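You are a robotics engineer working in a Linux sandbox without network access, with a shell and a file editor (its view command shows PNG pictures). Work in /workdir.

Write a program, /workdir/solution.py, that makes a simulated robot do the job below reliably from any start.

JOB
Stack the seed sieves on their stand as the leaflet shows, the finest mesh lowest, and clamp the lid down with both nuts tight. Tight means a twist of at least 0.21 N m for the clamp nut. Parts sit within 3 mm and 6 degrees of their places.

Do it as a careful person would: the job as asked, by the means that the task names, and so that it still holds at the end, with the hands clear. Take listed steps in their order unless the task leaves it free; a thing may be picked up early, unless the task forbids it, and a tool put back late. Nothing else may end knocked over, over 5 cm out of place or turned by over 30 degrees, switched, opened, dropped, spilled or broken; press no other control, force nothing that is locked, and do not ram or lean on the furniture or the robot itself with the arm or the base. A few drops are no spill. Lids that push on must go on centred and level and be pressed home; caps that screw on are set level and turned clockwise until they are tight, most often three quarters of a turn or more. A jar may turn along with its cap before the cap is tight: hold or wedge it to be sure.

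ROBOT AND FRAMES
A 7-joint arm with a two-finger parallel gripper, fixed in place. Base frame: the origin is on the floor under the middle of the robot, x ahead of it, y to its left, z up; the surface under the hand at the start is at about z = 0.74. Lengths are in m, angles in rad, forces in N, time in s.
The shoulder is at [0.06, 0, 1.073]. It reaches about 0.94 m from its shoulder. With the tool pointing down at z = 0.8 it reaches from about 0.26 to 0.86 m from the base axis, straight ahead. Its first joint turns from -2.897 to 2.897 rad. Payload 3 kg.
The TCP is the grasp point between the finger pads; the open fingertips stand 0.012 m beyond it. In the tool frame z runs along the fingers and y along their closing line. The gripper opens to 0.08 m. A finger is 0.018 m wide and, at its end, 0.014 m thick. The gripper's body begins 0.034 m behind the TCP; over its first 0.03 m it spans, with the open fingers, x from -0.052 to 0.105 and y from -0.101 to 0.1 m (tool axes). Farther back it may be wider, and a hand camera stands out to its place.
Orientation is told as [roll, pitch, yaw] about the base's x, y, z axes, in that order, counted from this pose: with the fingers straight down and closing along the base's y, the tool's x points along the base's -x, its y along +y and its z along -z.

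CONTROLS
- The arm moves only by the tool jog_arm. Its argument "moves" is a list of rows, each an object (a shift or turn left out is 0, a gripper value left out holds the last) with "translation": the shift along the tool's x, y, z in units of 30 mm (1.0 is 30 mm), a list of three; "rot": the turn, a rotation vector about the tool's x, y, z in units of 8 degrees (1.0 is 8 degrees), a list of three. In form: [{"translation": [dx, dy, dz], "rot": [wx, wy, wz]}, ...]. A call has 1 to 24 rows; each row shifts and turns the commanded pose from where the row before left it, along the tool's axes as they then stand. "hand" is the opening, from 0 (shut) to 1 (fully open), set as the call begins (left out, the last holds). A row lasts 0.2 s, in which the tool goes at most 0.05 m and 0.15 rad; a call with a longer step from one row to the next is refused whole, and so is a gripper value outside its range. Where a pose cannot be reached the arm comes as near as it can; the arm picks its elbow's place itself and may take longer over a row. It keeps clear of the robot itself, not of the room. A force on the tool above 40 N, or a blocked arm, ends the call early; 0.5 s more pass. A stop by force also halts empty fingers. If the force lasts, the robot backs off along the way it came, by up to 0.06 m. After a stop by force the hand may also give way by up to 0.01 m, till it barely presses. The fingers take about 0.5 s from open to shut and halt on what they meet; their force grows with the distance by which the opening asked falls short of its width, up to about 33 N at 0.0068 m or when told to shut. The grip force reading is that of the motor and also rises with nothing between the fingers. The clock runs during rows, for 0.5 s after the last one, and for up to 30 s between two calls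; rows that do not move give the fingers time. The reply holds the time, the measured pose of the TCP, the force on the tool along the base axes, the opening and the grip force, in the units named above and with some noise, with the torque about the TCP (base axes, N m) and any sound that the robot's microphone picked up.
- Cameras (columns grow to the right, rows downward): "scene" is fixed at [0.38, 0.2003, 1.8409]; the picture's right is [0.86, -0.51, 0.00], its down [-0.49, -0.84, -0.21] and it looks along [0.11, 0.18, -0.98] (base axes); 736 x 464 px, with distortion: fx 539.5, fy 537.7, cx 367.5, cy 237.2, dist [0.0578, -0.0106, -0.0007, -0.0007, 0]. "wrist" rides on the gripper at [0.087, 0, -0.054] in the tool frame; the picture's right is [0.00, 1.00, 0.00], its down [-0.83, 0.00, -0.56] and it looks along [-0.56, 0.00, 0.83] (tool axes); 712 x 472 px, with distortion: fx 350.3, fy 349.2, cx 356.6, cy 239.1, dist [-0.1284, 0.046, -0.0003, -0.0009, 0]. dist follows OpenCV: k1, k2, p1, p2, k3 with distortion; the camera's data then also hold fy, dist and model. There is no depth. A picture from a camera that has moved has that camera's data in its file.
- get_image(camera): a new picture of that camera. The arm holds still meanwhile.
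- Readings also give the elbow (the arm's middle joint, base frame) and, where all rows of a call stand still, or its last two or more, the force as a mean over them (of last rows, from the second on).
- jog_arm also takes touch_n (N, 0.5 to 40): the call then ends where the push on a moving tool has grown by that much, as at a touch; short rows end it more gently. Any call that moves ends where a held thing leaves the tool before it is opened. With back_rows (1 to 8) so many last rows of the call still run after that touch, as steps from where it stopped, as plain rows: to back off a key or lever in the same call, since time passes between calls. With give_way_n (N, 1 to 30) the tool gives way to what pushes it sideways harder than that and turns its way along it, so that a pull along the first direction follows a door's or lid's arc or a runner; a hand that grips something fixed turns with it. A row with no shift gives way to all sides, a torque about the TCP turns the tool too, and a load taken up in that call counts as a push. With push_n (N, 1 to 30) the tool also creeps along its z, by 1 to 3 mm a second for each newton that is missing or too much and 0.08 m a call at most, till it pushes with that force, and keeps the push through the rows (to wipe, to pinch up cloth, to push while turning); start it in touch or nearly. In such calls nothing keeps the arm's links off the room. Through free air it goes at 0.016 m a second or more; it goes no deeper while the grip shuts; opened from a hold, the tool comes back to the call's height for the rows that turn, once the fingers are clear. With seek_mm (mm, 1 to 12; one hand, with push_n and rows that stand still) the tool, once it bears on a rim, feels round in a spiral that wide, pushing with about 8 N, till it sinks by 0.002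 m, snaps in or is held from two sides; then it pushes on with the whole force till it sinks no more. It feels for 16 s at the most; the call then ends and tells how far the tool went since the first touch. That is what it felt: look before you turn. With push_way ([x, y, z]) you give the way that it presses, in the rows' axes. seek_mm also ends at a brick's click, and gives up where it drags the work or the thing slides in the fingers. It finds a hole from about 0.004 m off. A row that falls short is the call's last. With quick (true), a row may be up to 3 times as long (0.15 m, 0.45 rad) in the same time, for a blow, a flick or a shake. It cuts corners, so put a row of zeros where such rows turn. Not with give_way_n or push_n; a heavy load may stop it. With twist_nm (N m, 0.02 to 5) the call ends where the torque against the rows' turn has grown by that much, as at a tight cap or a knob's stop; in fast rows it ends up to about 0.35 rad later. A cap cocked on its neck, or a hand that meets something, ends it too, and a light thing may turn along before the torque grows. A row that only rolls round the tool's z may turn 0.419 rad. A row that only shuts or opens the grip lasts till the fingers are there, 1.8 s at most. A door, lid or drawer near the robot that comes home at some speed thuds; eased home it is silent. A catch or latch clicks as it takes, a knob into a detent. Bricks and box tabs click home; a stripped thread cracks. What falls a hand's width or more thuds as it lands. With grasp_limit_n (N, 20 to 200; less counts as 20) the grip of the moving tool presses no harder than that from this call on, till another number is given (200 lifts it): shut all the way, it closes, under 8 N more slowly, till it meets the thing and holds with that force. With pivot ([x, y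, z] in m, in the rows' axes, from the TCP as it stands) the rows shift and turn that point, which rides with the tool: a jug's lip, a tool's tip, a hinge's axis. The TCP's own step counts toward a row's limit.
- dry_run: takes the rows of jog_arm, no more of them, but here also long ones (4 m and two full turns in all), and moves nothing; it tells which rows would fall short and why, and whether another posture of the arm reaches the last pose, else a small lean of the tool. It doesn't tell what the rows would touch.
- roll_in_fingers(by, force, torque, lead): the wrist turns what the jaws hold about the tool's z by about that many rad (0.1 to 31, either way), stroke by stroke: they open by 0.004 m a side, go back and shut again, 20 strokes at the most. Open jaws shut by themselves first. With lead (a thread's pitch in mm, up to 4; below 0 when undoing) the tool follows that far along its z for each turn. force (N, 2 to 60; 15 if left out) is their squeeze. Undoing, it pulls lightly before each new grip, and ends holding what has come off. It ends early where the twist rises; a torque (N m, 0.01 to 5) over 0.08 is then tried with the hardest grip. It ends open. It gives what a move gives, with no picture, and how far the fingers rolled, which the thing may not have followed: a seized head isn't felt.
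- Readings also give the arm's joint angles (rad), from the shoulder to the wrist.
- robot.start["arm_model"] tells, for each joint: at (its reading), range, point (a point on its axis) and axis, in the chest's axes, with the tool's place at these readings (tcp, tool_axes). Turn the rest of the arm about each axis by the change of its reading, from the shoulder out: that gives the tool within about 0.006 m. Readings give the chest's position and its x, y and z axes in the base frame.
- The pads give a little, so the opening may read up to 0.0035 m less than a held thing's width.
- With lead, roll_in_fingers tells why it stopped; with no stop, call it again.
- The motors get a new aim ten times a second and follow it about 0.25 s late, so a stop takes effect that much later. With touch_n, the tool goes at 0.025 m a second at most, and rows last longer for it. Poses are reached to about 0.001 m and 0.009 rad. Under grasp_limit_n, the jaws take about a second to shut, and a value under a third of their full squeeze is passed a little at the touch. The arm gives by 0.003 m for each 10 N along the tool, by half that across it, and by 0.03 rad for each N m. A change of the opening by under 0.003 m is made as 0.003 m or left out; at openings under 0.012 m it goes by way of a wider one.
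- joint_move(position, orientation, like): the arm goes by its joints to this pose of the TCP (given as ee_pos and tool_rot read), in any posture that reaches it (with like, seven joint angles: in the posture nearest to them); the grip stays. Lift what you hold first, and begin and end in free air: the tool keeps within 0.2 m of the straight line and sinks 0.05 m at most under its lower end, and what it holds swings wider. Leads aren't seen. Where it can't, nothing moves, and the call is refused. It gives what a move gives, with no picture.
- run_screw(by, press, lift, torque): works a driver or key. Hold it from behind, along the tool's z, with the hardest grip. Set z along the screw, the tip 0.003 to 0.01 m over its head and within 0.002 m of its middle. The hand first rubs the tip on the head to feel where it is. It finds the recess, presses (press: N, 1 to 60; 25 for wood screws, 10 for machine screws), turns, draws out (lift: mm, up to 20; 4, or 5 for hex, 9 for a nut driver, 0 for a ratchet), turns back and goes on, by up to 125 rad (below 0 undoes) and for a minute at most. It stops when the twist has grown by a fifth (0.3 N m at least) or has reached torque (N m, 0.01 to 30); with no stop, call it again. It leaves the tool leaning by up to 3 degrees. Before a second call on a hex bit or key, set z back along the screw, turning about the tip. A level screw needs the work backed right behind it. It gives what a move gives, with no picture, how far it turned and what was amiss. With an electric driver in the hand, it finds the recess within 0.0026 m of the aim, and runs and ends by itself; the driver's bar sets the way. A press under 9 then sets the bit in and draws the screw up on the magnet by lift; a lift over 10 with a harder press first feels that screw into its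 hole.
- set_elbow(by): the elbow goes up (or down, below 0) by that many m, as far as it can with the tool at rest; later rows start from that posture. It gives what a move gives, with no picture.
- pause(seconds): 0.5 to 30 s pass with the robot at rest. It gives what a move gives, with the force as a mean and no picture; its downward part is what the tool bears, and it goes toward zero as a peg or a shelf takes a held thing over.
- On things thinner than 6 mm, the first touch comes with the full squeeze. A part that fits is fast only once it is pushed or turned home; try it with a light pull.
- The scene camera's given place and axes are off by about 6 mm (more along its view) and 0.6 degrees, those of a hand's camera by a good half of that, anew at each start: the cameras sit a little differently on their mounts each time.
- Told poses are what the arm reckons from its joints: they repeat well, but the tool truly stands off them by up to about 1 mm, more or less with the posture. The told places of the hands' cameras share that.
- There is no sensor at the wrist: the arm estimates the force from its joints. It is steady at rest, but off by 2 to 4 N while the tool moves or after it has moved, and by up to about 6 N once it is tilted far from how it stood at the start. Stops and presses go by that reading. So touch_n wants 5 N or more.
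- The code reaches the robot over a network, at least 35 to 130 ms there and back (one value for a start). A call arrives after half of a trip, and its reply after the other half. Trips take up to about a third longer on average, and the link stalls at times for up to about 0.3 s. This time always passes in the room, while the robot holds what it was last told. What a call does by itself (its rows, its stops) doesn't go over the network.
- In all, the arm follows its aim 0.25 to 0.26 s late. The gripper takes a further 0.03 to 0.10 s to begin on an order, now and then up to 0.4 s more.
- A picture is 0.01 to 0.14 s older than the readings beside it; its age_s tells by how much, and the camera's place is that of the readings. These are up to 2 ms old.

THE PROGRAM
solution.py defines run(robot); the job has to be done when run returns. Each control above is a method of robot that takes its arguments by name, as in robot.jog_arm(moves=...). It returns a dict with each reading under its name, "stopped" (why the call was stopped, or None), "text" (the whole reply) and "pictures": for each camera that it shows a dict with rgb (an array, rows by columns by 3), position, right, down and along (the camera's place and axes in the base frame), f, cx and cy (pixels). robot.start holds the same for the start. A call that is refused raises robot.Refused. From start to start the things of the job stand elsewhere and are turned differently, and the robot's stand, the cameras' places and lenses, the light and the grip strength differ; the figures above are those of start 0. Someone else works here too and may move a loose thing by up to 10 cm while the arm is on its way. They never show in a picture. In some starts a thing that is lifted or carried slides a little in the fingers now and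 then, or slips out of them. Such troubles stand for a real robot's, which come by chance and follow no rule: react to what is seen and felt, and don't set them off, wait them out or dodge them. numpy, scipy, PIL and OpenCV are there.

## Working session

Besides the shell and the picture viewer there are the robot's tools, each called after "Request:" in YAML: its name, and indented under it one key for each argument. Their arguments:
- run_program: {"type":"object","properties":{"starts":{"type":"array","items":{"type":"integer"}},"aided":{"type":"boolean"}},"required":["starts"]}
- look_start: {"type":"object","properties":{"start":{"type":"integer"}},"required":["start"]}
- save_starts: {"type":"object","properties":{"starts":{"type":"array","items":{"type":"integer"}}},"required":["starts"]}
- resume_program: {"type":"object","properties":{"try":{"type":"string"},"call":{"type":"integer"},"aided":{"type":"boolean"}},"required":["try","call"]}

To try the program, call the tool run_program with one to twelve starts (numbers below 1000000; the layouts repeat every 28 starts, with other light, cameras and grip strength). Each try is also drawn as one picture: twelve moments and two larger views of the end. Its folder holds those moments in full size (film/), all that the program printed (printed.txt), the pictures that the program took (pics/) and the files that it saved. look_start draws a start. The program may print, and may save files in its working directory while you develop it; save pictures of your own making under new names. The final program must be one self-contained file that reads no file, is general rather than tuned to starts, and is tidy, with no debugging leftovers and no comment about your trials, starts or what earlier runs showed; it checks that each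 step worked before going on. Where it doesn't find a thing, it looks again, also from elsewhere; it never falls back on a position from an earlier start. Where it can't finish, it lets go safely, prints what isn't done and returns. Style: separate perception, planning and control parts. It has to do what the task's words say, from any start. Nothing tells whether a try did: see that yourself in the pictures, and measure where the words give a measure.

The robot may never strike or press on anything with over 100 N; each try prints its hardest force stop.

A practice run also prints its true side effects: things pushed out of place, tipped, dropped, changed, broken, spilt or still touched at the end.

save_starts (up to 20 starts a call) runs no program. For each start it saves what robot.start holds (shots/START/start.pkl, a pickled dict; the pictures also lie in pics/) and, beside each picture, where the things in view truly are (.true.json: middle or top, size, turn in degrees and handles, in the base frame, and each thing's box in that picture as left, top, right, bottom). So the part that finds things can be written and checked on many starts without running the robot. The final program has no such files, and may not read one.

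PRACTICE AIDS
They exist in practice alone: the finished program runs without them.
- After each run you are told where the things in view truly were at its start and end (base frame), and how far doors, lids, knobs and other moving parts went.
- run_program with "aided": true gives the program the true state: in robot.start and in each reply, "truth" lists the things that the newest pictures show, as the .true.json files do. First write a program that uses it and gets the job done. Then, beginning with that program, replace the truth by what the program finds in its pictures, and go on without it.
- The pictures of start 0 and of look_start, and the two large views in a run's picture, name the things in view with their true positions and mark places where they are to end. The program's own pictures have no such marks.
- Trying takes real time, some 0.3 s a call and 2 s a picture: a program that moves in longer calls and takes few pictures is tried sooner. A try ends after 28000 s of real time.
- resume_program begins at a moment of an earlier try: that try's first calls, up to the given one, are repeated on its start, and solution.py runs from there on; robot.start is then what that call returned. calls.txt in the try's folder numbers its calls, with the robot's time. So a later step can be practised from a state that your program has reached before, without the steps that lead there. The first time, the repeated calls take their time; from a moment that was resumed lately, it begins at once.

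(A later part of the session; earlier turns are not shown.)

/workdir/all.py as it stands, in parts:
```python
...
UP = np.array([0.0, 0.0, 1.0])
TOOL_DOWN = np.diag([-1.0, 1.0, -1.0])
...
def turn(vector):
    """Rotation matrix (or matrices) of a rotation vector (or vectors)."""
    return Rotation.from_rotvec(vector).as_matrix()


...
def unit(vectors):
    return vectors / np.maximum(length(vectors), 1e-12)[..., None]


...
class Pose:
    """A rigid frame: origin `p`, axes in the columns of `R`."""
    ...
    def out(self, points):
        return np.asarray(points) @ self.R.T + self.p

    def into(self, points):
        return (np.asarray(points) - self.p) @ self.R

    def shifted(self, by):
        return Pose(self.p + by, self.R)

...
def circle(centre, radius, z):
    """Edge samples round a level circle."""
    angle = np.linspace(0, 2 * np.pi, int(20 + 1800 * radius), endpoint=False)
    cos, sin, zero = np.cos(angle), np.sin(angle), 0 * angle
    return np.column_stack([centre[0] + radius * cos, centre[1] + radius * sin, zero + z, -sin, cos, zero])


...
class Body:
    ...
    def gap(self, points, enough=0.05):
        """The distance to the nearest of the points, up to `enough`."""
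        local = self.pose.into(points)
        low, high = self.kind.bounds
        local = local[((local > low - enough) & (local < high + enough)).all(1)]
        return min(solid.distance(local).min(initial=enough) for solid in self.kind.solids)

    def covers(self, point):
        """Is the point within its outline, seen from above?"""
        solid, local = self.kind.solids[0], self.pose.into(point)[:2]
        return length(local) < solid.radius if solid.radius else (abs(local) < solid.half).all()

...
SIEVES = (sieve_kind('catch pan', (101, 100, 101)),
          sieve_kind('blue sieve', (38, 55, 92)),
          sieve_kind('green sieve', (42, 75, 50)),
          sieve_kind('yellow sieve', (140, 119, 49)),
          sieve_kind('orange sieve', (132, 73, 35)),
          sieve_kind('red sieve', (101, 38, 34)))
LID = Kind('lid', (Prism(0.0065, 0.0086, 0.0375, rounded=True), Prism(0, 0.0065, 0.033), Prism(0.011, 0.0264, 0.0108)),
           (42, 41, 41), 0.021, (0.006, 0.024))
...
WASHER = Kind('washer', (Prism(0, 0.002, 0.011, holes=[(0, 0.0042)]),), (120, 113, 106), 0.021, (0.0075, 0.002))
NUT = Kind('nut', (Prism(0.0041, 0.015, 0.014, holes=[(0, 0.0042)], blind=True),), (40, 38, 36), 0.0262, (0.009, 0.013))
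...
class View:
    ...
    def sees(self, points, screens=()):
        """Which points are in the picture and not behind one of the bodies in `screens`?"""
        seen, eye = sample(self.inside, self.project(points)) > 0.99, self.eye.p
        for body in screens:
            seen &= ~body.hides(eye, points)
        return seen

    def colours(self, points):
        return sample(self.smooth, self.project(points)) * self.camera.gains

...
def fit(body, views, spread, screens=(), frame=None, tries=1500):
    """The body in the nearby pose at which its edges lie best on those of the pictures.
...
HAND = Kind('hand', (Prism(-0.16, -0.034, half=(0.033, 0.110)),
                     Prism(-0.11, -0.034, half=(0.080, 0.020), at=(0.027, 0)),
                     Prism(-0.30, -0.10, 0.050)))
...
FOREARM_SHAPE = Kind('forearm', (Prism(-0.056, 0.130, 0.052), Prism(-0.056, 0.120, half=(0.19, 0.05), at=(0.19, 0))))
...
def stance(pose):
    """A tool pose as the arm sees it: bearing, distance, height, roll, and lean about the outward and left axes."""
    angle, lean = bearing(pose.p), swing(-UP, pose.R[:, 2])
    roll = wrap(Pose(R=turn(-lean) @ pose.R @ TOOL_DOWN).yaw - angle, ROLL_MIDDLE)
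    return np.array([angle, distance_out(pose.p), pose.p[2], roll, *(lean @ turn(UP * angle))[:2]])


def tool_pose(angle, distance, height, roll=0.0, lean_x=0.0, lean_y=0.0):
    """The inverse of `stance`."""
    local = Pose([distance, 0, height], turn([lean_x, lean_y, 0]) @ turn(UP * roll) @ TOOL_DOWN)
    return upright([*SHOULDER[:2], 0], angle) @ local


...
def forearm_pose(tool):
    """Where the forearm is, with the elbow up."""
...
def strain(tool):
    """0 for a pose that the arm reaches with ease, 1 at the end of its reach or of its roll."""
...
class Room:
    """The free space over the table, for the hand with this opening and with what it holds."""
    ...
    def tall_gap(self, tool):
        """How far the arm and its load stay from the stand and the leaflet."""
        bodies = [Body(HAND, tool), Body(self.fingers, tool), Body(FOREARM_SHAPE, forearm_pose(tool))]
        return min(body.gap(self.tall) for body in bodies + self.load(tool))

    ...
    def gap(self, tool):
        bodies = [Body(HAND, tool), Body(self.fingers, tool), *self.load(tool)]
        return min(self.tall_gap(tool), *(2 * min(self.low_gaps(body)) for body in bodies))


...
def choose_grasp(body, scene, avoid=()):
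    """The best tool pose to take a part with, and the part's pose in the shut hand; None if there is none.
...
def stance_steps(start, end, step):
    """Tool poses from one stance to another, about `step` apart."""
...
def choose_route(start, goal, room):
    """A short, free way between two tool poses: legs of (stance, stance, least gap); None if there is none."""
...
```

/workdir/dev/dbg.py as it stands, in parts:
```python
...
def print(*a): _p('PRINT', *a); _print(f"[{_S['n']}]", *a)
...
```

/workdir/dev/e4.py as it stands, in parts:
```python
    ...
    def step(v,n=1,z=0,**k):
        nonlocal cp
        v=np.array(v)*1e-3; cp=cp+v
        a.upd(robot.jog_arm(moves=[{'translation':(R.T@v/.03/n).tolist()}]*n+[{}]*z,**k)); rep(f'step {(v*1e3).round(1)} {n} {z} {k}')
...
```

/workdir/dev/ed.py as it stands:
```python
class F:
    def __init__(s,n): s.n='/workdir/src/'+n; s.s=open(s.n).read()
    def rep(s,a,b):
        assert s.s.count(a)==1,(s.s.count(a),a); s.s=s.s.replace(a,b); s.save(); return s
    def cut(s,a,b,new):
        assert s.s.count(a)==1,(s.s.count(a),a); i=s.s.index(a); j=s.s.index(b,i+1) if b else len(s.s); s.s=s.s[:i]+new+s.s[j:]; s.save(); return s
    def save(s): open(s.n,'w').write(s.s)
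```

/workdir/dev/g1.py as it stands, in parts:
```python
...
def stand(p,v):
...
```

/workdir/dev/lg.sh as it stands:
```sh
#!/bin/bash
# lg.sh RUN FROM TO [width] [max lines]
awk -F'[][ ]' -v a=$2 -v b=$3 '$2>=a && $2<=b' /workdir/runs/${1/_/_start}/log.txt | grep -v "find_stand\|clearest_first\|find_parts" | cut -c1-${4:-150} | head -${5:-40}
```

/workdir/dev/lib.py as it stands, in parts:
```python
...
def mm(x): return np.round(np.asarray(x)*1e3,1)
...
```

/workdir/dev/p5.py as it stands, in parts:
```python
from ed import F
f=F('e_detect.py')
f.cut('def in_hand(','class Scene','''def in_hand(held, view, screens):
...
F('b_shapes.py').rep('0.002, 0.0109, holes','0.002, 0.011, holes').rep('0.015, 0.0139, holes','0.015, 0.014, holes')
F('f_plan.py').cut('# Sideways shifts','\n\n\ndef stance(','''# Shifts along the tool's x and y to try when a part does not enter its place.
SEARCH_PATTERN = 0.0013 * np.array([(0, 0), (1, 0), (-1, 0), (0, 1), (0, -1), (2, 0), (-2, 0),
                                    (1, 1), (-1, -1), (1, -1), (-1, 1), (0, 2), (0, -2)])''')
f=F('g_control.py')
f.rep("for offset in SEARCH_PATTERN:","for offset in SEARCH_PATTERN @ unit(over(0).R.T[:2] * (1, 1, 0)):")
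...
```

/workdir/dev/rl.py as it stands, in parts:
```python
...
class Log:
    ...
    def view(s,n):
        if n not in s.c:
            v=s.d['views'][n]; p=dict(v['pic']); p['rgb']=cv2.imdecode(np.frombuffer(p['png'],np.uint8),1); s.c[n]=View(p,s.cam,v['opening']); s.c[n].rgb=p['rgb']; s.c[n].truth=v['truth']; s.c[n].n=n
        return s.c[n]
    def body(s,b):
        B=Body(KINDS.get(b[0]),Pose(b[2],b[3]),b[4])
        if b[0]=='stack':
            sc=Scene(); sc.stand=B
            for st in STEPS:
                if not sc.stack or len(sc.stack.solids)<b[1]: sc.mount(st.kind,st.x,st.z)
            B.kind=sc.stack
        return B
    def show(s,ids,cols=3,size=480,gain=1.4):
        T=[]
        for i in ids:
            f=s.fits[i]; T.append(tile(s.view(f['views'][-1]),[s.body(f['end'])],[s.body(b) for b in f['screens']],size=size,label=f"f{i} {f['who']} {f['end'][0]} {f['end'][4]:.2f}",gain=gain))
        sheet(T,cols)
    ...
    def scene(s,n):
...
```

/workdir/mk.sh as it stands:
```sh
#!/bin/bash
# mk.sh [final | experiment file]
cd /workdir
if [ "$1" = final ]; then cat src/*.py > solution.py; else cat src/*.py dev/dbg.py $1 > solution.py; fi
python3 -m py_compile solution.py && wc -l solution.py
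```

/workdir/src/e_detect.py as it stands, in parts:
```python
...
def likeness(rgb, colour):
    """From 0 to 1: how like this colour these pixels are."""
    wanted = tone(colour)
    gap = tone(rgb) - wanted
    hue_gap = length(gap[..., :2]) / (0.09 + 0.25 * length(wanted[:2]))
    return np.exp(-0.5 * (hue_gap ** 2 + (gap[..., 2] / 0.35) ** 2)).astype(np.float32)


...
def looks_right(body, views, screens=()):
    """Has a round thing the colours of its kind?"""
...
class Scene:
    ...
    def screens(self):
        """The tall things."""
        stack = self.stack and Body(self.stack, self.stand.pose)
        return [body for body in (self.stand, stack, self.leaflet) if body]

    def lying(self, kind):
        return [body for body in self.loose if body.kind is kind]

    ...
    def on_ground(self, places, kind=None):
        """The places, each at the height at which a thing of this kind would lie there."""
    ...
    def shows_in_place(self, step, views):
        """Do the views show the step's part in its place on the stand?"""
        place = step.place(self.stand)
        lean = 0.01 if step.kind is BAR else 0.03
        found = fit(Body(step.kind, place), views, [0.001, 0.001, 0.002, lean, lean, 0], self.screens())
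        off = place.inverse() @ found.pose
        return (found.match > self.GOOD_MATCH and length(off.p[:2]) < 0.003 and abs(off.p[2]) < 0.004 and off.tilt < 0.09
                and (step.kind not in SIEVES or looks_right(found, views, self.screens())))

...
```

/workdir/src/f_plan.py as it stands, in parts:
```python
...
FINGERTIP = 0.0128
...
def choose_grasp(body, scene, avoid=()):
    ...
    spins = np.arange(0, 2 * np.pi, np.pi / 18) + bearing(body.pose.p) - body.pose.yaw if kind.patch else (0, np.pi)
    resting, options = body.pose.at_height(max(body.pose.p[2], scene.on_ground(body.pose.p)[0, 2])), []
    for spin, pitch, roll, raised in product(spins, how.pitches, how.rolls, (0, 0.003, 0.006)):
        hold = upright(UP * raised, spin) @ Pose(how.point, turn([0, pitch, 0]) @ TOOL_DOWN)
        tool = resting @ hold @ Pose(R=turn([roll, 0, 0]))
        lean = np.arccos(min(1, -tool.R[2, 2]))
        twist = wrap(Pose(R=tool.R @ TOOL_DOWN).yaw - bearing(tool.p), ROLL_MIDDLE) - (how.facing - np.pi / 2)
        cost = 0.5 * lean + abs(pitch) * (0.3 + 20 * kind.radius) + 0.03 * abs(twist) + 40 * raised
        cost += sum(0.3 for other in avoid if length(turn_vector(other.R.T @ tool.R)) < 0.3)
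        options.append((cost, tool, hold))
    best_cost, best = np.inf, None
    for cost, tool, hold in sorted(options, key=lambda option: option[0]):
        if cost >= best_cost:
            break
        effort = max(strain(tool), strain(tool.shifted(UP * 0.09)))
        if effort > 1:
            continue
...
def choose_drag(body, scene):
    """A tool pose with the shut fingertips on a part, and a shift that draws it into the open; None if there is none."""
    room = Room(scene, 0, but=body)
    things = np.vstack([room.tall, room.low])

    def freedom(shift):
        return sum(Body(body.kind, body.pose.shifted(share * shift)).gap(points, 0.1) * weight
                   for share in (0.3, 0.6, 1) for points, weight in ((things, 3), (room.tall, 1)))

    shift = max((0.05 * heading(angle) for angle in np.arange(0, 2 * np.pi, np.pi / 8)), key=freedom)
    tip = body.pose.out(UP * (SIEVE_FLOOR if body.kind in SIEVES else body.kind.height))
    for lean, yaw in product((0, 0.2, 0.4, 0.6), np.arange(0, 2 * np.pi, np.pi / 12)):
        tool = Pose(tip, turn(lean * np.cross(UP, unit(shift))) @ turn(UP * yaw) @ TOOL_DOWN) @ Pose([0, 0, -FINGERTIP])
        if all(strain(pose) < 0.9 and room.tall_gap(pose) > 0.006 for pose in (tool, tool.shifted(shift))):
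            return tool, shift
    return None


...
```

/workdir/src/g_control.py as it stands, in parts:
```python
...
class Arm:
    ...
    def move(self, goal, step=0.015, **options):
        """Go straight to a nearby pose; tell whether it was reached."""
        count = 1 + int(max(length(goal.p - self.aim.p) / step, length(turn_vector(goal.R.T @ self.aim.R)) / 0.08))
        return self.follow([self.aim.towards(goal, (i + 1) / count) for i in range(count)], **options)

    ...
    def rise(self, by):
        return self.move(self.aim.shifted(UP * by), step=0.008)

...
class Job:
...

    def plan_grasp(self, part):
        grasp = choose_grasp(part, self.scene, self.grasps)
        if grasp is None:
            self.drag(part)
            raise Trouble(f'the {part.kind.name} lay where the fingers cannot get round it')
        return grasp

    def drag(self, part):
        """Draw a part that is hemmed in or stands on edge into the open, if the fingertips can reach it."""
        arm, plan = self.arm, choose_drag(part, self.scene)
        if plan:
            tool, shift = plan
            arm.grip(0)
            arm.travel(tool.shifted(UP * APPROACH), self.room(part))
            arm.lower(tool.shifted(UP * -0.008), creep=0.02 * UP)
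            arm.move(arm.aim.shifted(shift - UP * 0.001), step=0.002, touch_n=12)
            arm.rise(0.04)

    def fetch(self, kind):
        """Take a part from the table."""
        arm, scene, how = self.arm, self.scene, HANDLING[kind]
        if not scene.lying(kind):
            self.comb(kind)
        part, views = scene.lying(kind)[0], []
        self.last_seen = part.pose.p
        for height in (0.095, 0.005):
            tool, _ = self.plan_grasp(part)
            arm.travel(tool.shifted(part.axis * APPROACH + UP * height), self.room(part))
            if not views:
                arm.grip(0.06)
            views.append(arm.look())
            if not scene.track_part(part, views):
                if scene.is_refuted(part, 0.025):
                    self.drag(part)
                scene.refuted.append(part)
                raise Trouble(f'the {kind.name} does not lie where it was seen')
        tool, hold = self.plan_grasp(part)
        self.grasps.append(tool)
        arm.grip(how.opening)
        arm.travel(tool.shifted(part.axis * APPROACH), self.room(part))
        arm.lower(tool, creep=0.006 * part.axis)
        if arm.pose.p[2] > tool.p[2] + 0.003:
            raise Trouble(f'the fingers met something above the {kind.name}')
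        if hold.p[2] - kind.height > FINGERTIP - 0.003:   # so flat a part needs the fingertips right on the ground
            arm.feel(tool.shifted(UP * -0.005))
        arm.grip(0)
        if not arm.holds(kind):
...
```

```bash
cd /workdir/dev; for s in "026_35 55 97" "026_37 56 103" "026_39 101 156"; do echo "== $s"; ./lg.sh $s 125 100 | grep -v "RESCAN\|match_in\|PRINT\|in_hand" | head -24; done; python3 - <<'E'
from rl import *
L=Log('026_39'); ids=[i for i,f in enumerate(L.fits) if f['who']=='shows_in_place' and f['end'][0]=='washer']; L.show(ids,cols=2,size=330)
E
```

```text
== 026_35 55 97
[68 131s] FETCH washer
[68 131s]   grasp None
[68 131s] DRAG 
[69 149s] jog_arm [ 626.4  297.5 1060. ] w 0.5 F [-0.7, 0.0, 3.0] 
[74 161s]   feel: before [ 0.5 -0.   0.2] end-goal [ 0.7 -0.6 11.6] [-2.  0.  2.] j3 0.021 True
[77 169s] TROUBLE the washer lay where the fingers cannot get round it
[89 188s] FETCH washer
[89 188s]   grasp None
[89 188s] DRAG 
[90 205s] jog_arm [ 626.4  297.8 1060.2] w 0.0 F [0.2, -0.9, 1.7] 
[95 217s]   feel: before [-0.1  0.5  0.4] end-goal [-0.1 -0.3 11.1] [-4. -2. -2.] j3 0.045 True
[96 221s] jog_arm [651.7 -23.1 761.9] w 0.0 F [-0.7, -0.7, 3.7] stopped in row 18: touch
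[97 223s] TROUBLE the washer lay where the fingers cannot get round it
== 026_37 56 103
[69 140s] FETCH washer
[69 140s]   grasp None
[69 140s] DRAG 
[70 158s] jog_arm [ 386.6  550.7 1059.8] w 0.0 F [-1.7, -1.1, 1.0] 
[76 174s]   feel: before [-0.8 -0.9  0.8] end-goal [-0.2 -0.4 13.1] [2. 2. 0.] j3 0.017 True
[79 182s] TROUBLE the washer lay where the fingers cannot get round it
[93 205s] FETCH washer
[93 205s]   grasp None
[93 205s] DRAG 
[94 222s] jog_arm [ 386.   550.3 1059.8] w 0.0 F [1.7, 1.3, -0.2] 
[100 238s]   feel: before [ 0.6  0.6 -0.6] end-goal [ 1.1  0.7 12.9] [-0.  4. -2.] j3 0.019 True
[103 246s] TROUBLE the washer lay where the fingers cannot get round it
== 026_39 101 156
[101 190s] jog_arm [574.8  95.2 991.7] w 0.0 F [-0.6, -1.0, -1.1] 
[101 190s] TROUBLE the arm was stopped on its way (left the tool; measured)
[113 209s] INSPECT the right washer
[119 228s]   f47 refit_stand stand m0.55 d[-0.3 -0.2  0.3] r[ 0. -1. -4.] ERR [-0.3 -0.   0.2] tilt 0|0
[119 228s]   f48 shows_in_place washer m0.28 d[ 0.1 -0.   0.3] r[ -4. -76.  -0.] ERR [  13.9 -131.7    0.5] tilt 4|0
[119 228s]   shows_in_place True
[119 228s] FETCH nut
[119 228s]   grasp (array([-0.243,  0.7  ,  0.758,  0.175,  0.028,  0.002]), 'z', 18.0)
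[124 236s]   f49 track_part nut m0.58 d[-0.4  0.3  1.4] r[11. 22.  0.] ERR [0.2 1.3 1.4] tilt 2|0
[124 236s]   grasp (array([-0.242,  0.7  ,  0.756,  0.175,  0.034,  0.026]), 'z', 15.0)
[126 238s]   f50 track_part nut m0.59 d[ 0.2 -0.6 -0.5] r[-33.  -8.  -0.] ERR [0.4 1.  1. ] tilt 1|0
[126 238s]   grasp (array([-0.243,  0.7  ,  0.755,  0.175,  0.004,  0.011]), 'z', 15.0)
[130 244s]   feel: before [ 0.4 -0.2 -0.1] end-goal [ 0.1 -0.   0.2] [-1. -6. -3.] j3 -0.014 False
[131 246s] jog_arm [ 739.9 -168.2  756.1] w 26.2 F [-1.3, -1.9, 4.0] 
[133 248s] INSTALL the left nut
[136 257s] jog_arm [629.3 204.6 999.3] w 30.4 F [0.9, -2.8, 0.7] heard: thud
[137 258s] jog_arm [629.4 204.8 999.5] w 0.0 F [0.7, -2.8, 0.8] 
[137 258s] TROUBLE the arm was stopped on its way (left the tool; measured)
[152 280s] FETCH nut
[152 280s]   grasp (array([ 0.295,  0.614,  0.761, -0.181,  0.07 ,  0.53 ]), 'z', 21.0)
[156 300s]   f57 track_part nut m0.58 d[ 2.4 -0.5  0.5] r[ -33. -210.    0.] ERR [ 1.4  1.  -0. ] tilt 11|0
[156 300s]   grasp (array([ 0.296,  0.613,  0.761, -0.215,  0.037,  0.573]), 'z', 21.0)
[156 300s] TROUBLE there is no free way for the arm
```

View /workdir/v/m.png

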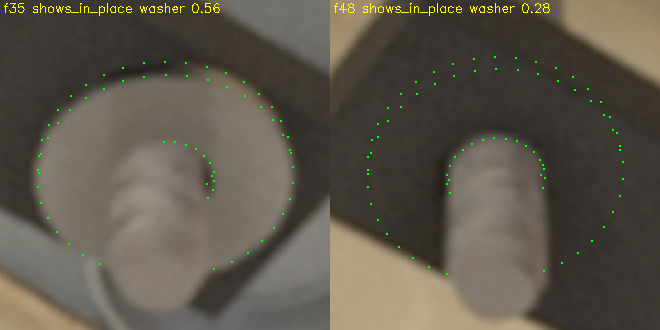

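```bash
cd /workdir/dev; cat > t16.py <<'E'
from rl import *
import sys,collections
R=collections.defaultdict(list)
def col(b,V,scr):
    o=[]
    for v in V:
        own=b.pose.out(circle((0,0),*b.kind.patch)[:,:3]); own=own[v.sees(own,[*v.hand,*scr])]
        o.append(float(likeness(np.median(v.colours(own),0),b.kind.colour)) if len(own)>=12 else -1)
    return round(min(o),2)
for run in sys.argv[1:]:
    L=Log(run)
    for f in L.fits:
        if f['who']!='shows_in_place': continue
        b=L.body(f['end']); V=[L.view(n) for n in f['views']]; scr=[L.body(x) for x in f['screens']]
        if b.kind in (LID,WASHER,NUT): R['+'+b.kind.name].append((round(b.match,2),col(b,V,scr),int(looks_right(b,V,scr))))
        nxt={SIEVES[-1]:(LID,.024),WASHER:(NUT,.009)}.get(b.kind)
        if nxt:
            n=fit(Body(nxt[0],L.body(f['start']).pose.shifted(UP*nxt[1])),V,[.001,.001,.002,.03,.03,0],scr); R['-'+n.kind.name].append((round(n.match,2),col(n,V,scr),int(looks_right(n,V,scr))))
for k,v in sorted(R.items()):
    v=np.array(v); print(k,len(v),'match',np.sort(v[:,0])[[0,1,-2,-1]],'like',np.sort(v[:,1])[[0,1,2,-2,-1]],'ok',v[:,2].sum())
E
python3 t16.py 020_29 020_30 020_31 020_32 020_33 020_34 026_39 026_38; python3 - <<'E'
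from rl import *
L=Log('026_39'); sc=L.scene(156); b=L.body(L.fits[57]['end']); t,_=choose_grasp(b,sc); print(mm(sc.stand.pose.into(b.pose.p)))
for w in (.04,.06):
    r=Room(sc,w); print([ (float(mm(r.tall_gap(t.shifted(b.axis*a+UP*h)))),round(float(strain(t.shifted(b.axis*a+UP*h))),2)) for a,h in ((0,0),(.045,0),(.045,.005),(.045,.03),(.045,.06),(.045,.095))])
E
```

```text
+lid 6 match [0.66 0.67 0.67 0.69] like [0.48 0.61 0.68 0.83 0.98] ok 6.0
+nut 30 match [0.38 0.39 0.62 0.63] like [-1.  -1.  -1.   0.9  0.9] ok 12.0
+washer 15 match [0.28 0.31 0.56 0.56] like [0.   0.01 0.63 0.95 0.95] ok 13.0
-lid 6 match [0.39 0.4  0.42 0.45] like [0. 0. 0. 0. 0.] ok 0.0
-nut 15 match [-0.    0.    0.12  0.15] like [0.   0.   0.   0.05 0.05] ok 0.0
[-6.6 82.7  0.1]
[(9.7, 0.0), (18.7, 0.0), (18.9, 0.0), (18.7, 0.0), (22.1, 0.0), (31.2, 0.0)]
[(9.8, 0.0), (18.7, 0.0), (18.9, 0.0), (18.7, 0.0), (22.1, 0.0), (31.2, 0.0)]
```

```bash
cd /workdir/dev; python3 - <<'E'
from rl import *
L=Log('026_39'); sc=L.scene(156); b=L.body(L.fits[57]['end']); t=tool_pose(0.296,0.613,0.761,-0.215,0.037,0.573); print(len(sc.stack.solids), stance(choose_grasp(b,sc)[0]).round(2), sc.stand.pose.yaw)
r=Room(sc,.06); s=L.view(156).tool; g=t.shifted(b.axis*.045+UP*.005)
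print([(float(mm(r.tall_gap(p))),round(float(strain(p)),2)) for p in [s]+stance_steps(stance(s),stance(g),.01)])
print([float(mm(r.tall_gap(t.shifted(b.axis*h)))) for h in np.arange(0,.05,.01)])
E
```

```text
4 [ 0.3   0.61  0.76 -0.21  0.02  0.49] -1.4541751737062807
[(44.8, 0.0), (38.9, 0.0), (33.6, 0.0), (29.8, 0.0), (28.3, 0.0), (27.2, 0.0), (23.5, 0.0), (22.4, 0.0), (21.2, 0.0), (20.6, 0.0), (19.3, 0.0)]
[9.9, 11.7, 18.8, 21.4, 19.8]
```

```bash
cd /workdir/dev; grep "^\[152 " ../runs/026_start39/log.txt | cut -c1-400; python3 - <<'E'
from rl import *
L=Log('026_39'); sc=L.scene(156); b=L.body(L.fits[57]['end']); t=tool_pose(0.296,0.613,0.761,-0.215,0.037,0.573)
r=Room(sc,.06); s=L.view(156).tool; g=t.shifted(b.axis*.045+UP*.005)
print(choose_route(s,g,r), b.axis, sc.leaflet)
for p in (t,g): print([float(mm(x.gap(r.tall))) for x in (Body(HAND,p),Body(r.fingers,p),Body(FOREARM_SHAPE,forearm_pose(p)))], r.gap(p))
print([(c[0],c[1],c[2],c[3].get('stopped')) for c in L.calls[152:157]])
E
```

```text
[152 280s]   f53 find_stand stand m0.47 d[-1.7 -0.6 -0.5] r[  0.   0. -22.] ERR [ 0.3  0.4 -0.5] tilt 0|0
[152 280s]   f56 find_stand stand m0.48 d[ 0.8  0.4 -0.7] r[0. 0. 6.] ERR [ 0.3  0.3 -0.5] tilt 0|0
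[152 280s]   find_parts lid 0.68 [663. -31. 745.]; red  0.61 [552. 450. 742.]; oran 0.62 [662. 554. 743.]; yell 0.63 [525. 353. 745.]; gree 0.58 [662. 448. 743.]; blue 0.63 [354. 470. 738.]; catc 0.48 [661. 344. 744.]; nut 0.71 [647. 178. 739.]; nut 0.59 [ 713. -288.  740.]
[152 280s] FETCH nut
[152 280s]   grasp (array([ 0.295,  0.614,  0.761, -0.181,  0.07 ,  0.53 ]), 'z', 21.0)
[(array([ 0.29556983,  0.61598258,  0.90138498, -0.18548572,  0.06988329,  0.52998697]), array([ 0.30423255,  0.60619083,  0.81019786, -0.22323255,  0.04171594,  0.57267598]), np.float64(0.019261465435918036))] [-0.17751971  0.06180463  0.9821746 ] Body(kind=Kind(name='leaflet', solids=(<lib.Card object at 0x7f8e69163e00>,), colour=(175, 171, 166), grip=0.0, patch=None), pose=<lib.Pose object at 0x7f8e82322d50>, match=0.7476214406444978)
[16.2, 9.9, 43.8] 0.0030732939721445085
[19.3, 21.3, 50.0] 0.019261465435918012
[(153, 'jog_arm', {'moves': 21}, None), (154, 'joint_move', {'position': [0.6492990283372448, 0.17996012077059725, 0.9009403741242187], 'orientation': [-0.029369673329144405, 0.5339912481171014, 0.10575121762554919], 'like': [0.27721094126168533, 0.73758312162665, 0.0, 1.376277639272131, 0.057982960942781984, 1.559684322462967, 0.14688860894696298]}, None), (155, 'jog_arm', {'moves': 4, 'hand': 0.75, 'grasp_limit_n': 30}, None), (156, 'get_image', {'camera': 'wrist'}, None), (157, 'jog_arm', {'moves': 2}, None)]
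```

```bash
cd /workdir/dev; python3 - <<'E'
from ed import F
f=F('e_detect.py')
f.rep("(step.kind not in SIEVES or looks_right(found, views, self.screens()))","(step.kind is NUT or looks_right(found, views, self.screens()))")
f=F('f_plan.py')
f.rep('''        tool = Pose(tip, turn(lean * np.cross(UP, unit(shift))) @ turn(UP * yaw) @ TOOL_DOWN) @ Pose([0, 0, -FINGERTIP])
''','''        axes = turn(lean * np.cross(UP, unit(shift))) @ turn(UP * yaw) @ TOOL_DOWN
        lowest = np.r_[np.clip(-30 * axes[2, :2], -1, 1) * (0.008, 0.009), FINGERTIP]
        tool = Pose(top - axes @ lowest, axes)
''').rep("    tip = body.pose.out(UP * (SIEVE","    top = body.pose.out(UP * (SIEVE")
f.rep("cost += sum(0.3 for other in avoid","cost += sum(0.1 for other in avoid")
f=F('g_control.py')
f.rep('''    def plan_grasp(self, part):
        grasp = choose_grasp(part, self.scene, self.grasps)
''','''    def plan_grasp(self, part, failed):
        grasp = choose_grasp(part, self.scene, failed)
''').rep('''get round it')
        return grasp
''','''get round it')
        self.grasps.append(grasp[0])
        return grasp
''').rep("part, views = scene.lying(kind)[0], []","part, views, failed = scene.lying(kind)[0], [], list(self.grasps)")
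f.rep("tool, _ = self.plan_grasp(part)","tool, _ = self.plan_grasp(part, failed)").rep('''        tool, hold = self.plan_grasp(part)
        self.grasps.append(tool)
''','''        tool, hold = self.plan_grasp(part, failed)
''')
E
cd ..; ./mkd.sh 7 15 1 0 4
```

```text
1753 solution.py
```

Request:
run_program:
  starts: [35,37]
  aided: true

```text
start 35: the program ran to its end; ended at 284 s after 124 calls; force stops 0; side effects: none; picture: runs/027_start35/film.png
truly, at the start (base frame, m): sieve stand middle [0.547, 0.142, 0.846], turned -81.0 degrees; catch pan middle [0.591, 0.329, 0.76], turned -77.0 degrees; blue sieve middle [0.438, 0.51, 0.76], turned -77.0 degrees; green sieve middle [0.568, 0.432, 0.76], turned -77.0 degrees; yellow sieve middle [0.484, 0.305, 0.76], turned -77.0 degrees; orange sieve middle [0.535, 0.55, 0.76], turned 5.0 degrees; red sieve middle [0.262, 0.433, 0.755], turned -105.0 degrees; sieve lid middle [0.577, -0.008, 0.758], turned 30.0 degrees; clamp bar middle [0.59, -0.177, 0.758], turned -76.0 degrees; steel washer middle [0.67, -0.167, 0.754], turned -76.0 degrees; steel washer middle [0.685, -0.225, 0.754], turned -76.0 degrees; clamp nut middle [0.693, 0.003, 0.752], turned -55.0 degrees; clamp nut middle [0.804, -0.162, 0.747], turned 144.0 degrees
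truly, at the end (base frame, m): sieve stand middle [0.547, 0.142, 0.846], turned -81.0 degrees; catch pan middle [0.591, 0.329, 0.76], turned -77.0 degrees; blue sieve middle [0.438, 0.51, 0.76], turned -77.0 degrees; green sieve middle [0.568, 0.432, 0.76], turned -77.0 degrees; yellow sieve middle [0.484, 0.305, 0.76], turned -77.0 degrees; orange sieve middle [0.535, 0.55, 0.76], turned 5.0 degrees; red sieve middle [0.262, 0.433, 0.755], turned -105.0 degrees; sieve lid middle [0.577, -0.008, 0.758], turned 30.0 degrees; clamp bar middle [0.547, 0.142, 0.932], turned -81.0 degrees; steel washer middle [0.67, -0.167, 0.754], turned -76.0 degrees; steel washer middle [0.658, -0.031, 0.746], turned -117.0 degrees; clamp nut middle [0.693, 0.003, 0.752], turned -55.0 degrees; clamp nut middle [0.804, -0.162, 0.747], turned 144.0 degrees; clamp parts tray middle [0.651, -0.11, 0.746], turned -76.0 degrees
DROP the left washer 54 [120. 108. 254.]
[54] Attempt 1 to place the left washer: the arm was stopped on its way (left the tool; measured).
[77] Attempt 2 to place the left washer: the washer lay where the fingers cannot get round it.
[98] Attempt 3 to place the left washer: the washer lay where the fingers cannot get round it.
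[120] Attempt 4 to place the left washer: the washer lay where the fingers cannot get round it.
[120] Stopping, as all attempts to place the left washer have failed.  Not done: place the left washer, place the right washer, place the left nut, place the right nut.

start 37: the program ran to its end; ended at 461 s after 239 calls; force stops 0; side effects: none; picture: runs/027_start37/film.png
truly, at the start (base frame, m): sieve stand middle [0.409, 0.386, 0.846], turned -40.0 degrees; catch pan middle [0.398, 0.6, 0.76], turned -50.0 degrees; blue sieve middle [0.179, 0.69, 0.76], turned -50.0 degrees; green sieve middle [0.331, 0.68, 0.76], turned -50.0 degrees; yellow sieve middle [0.314, 0.529, 0.76], turned -50.0 degrees; orange sieve middle [0.263, 0.761, 0.76], turned -50.0 degrees; red sieve middle [0.226, 0.595, 0.76], turned 119.0 degrees; sieve lid middle [0.645, 0.308, 0.758], turned -45.0 degrees; clamp bar middle [0.662, 0.128, 0.758], turned -45.0 degrees; steel washer middle [0.726, 0.177, 0.754], turned -45.0 degrees; steel washer middle [0.768, 0.134, 0.754], turned -45.0 degrees; clamp nut middle [0.85, 0.197, 0.752], turned -95.0 degrees; clamp nut middle [0.717, 0.276, 0.752], turned 92.0 degrees
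truly, at the end (base frame, m): 
DROP the left washer 55 [ 11.  76. 252.]
[55] Attempt 1 to place the left washer: the arm was stopped on its way (left the tool; measured).
DROP the left nut 139 [ 56.  98. 260.]
[139] Attempt 1 to place the left nut: the arm was stopped on its way (left the tool; measured).
DROP the right nut 199 [104.  41. 269.]
[199] Attempt 1 to place the right nut: the arm was stopped on its way (left the tool; measured).
[238] The sieves are stacked and the lid is clamped down with both nuts tight.
```

```bash
cd /workdir/dev; grep find_parts ../runs/027_start35/log.txt | grep -o "wash.*" ; python3 - <<'E'
from rl import *
L=Log('027_35'); sc=L.scene(120)
for y in (.16,.12,.08,.04,0,-.04,-.08,-.12):
    s=''
    for x in np.arange(.0,.33,.03):
        p=sc.on_ground(sc.stand.pose.out([x,y,0]))[0]
        s+= 'S' if sc.stand.covers(p) else '.' if choose_grasp(Body(WASHER,Pose(p)),sc) else 'X'
    print(y,s)
print(choose_grasp(Body(WASHER,Pose([.658,-.031,.745])),sc) is not None)
E
```

```text
wash 0.38 [ 685. -226.  752.]; wash 0.36 [ 670. -167.  753.]
wash 0.53 [641.  15. 745.]; wash 0.34 [ 671. -167.  752.]
wash 0.58 [659. -30. 745.]; wash 0.36 [ 670. -167.  753.]
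wash 0.59 [658. -30. 745.]; wash 0.35 [ 670. -167.  753.]
0.16 ..X.XX......
0.12 XXXXX.......
0.08 XXXXXXX.....
0.04 SSSXX.XX....
0 SSSXX.......
-0.04 SSSX.....XX.
-0.08 ............
-0.12 ............
False
```

```bash
cd /workdir/dev; ./lg.sh 027_35 68 120 125 100 | grep "feel\|jog"; python3 - <<'E'
from rl import *
L=Log('027_35')
for c in L.calls:
    if 73<=c[0]<=77 or 94<=c[0]<=98: print(c[0],c[1],c[2].get('moves'),c[3]['ee_pos'],c[3]['tool_rot'],c[3]['ft_force'])
E
```

```text
[69 144s] jog_arm [ 626.4  297.4 1059.9] w 0.5 F [-1.0, 0.0, 1.8] 
[74 157s]   feel: before [0.1 0.3 0.2] end-goal [ 1.5 -0.1  8.1] [-2.  0. -1.] j3 0.047 True
[90 200s] jog_arm [ 626.1  297.9 1060. ] w 0.0 F [-1.4, -1.8, 1.6] 
[95 213s]   feel: before [ 0.4 -0.2  0.2] end-goal [-0.1 -0.4  8. ] [-4.  0.  0.] j3 0.038 True
[112 257s] jog_arm [ 626.3  297.7 1059.9] w 0.0 F [1.1, -0.3, 1.8] 
[117 269s]   feel: before [ 0.3  0.1 -0.8] end-goal [-0.  -0.2  8.1] [1. 3. 2.] j3 0.054 True
73 jog_arm 3 [0.6354, 0.0188, 0.7755] [0.372, 0.152, 0.024] [0.5, -1.2, 2.0]
74 jog_arm 11 [0.6368, 0.0184, 0.7634] [0.37, 0.15, 0.027] [0.7, -1.8, 4.4]
75 jog_arm 24 [0.6536, -0.0244, 0.7636] [0.372, 0.15, 0.026] [-1.9, 2.2, 8.5]
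76 jog_arm 2 [0.655, -0.0276, 0.7634] [0.372, 0.15, 0.026] [-4.2, 3.2, 10.5]
77 jog_arm 6 [0.655, -0.0292, 0.8013] [0.37, 0.15, 0.024] [1.6, -0.4, 0.6]
94 jog_arm 3 [0.6592, -0.0237, 0.7735] [0.197, 0.0, 0.0] [0.9, -1.2, 2.5]
95 jog_arm 11 [0.6587, -0.0239, 0.7613] [0.196, 0.0, 0.0] [0.5, -2.6, 1.8]
96 jog_arm 24 [0.6586, -0.0695, 0.7591] [0.197, 0.0, 0.0] [-0.6, -0.5, 2.1]
97 jog_arm 2 [0.6589, -0.0741, 0.759] [0.197, 0.0, 0.002] [-0.3, -0.9, 3.1]
98 jog_arm 6 [0.6588, -0.0744, 0.7984] [0.195, 0.0, 0.002] [-1.2, -0.7, 1.0]
```

```bash
cd /workdir/dev; python3 - <<'E'
from ed import F
f=F('g_control.py')
f.rep("            arm.move(arm.aim.shifted(shift - UP * 0.001), step=0.002, touch_n=12)\n","            arm.rise(-0.0025)\n            arm.move(arm.aim.shifted(shift), step=0.002, touch_n=15)\n")
E
cd ..; ./mk.sh
```

```text
1727 solution.py
```

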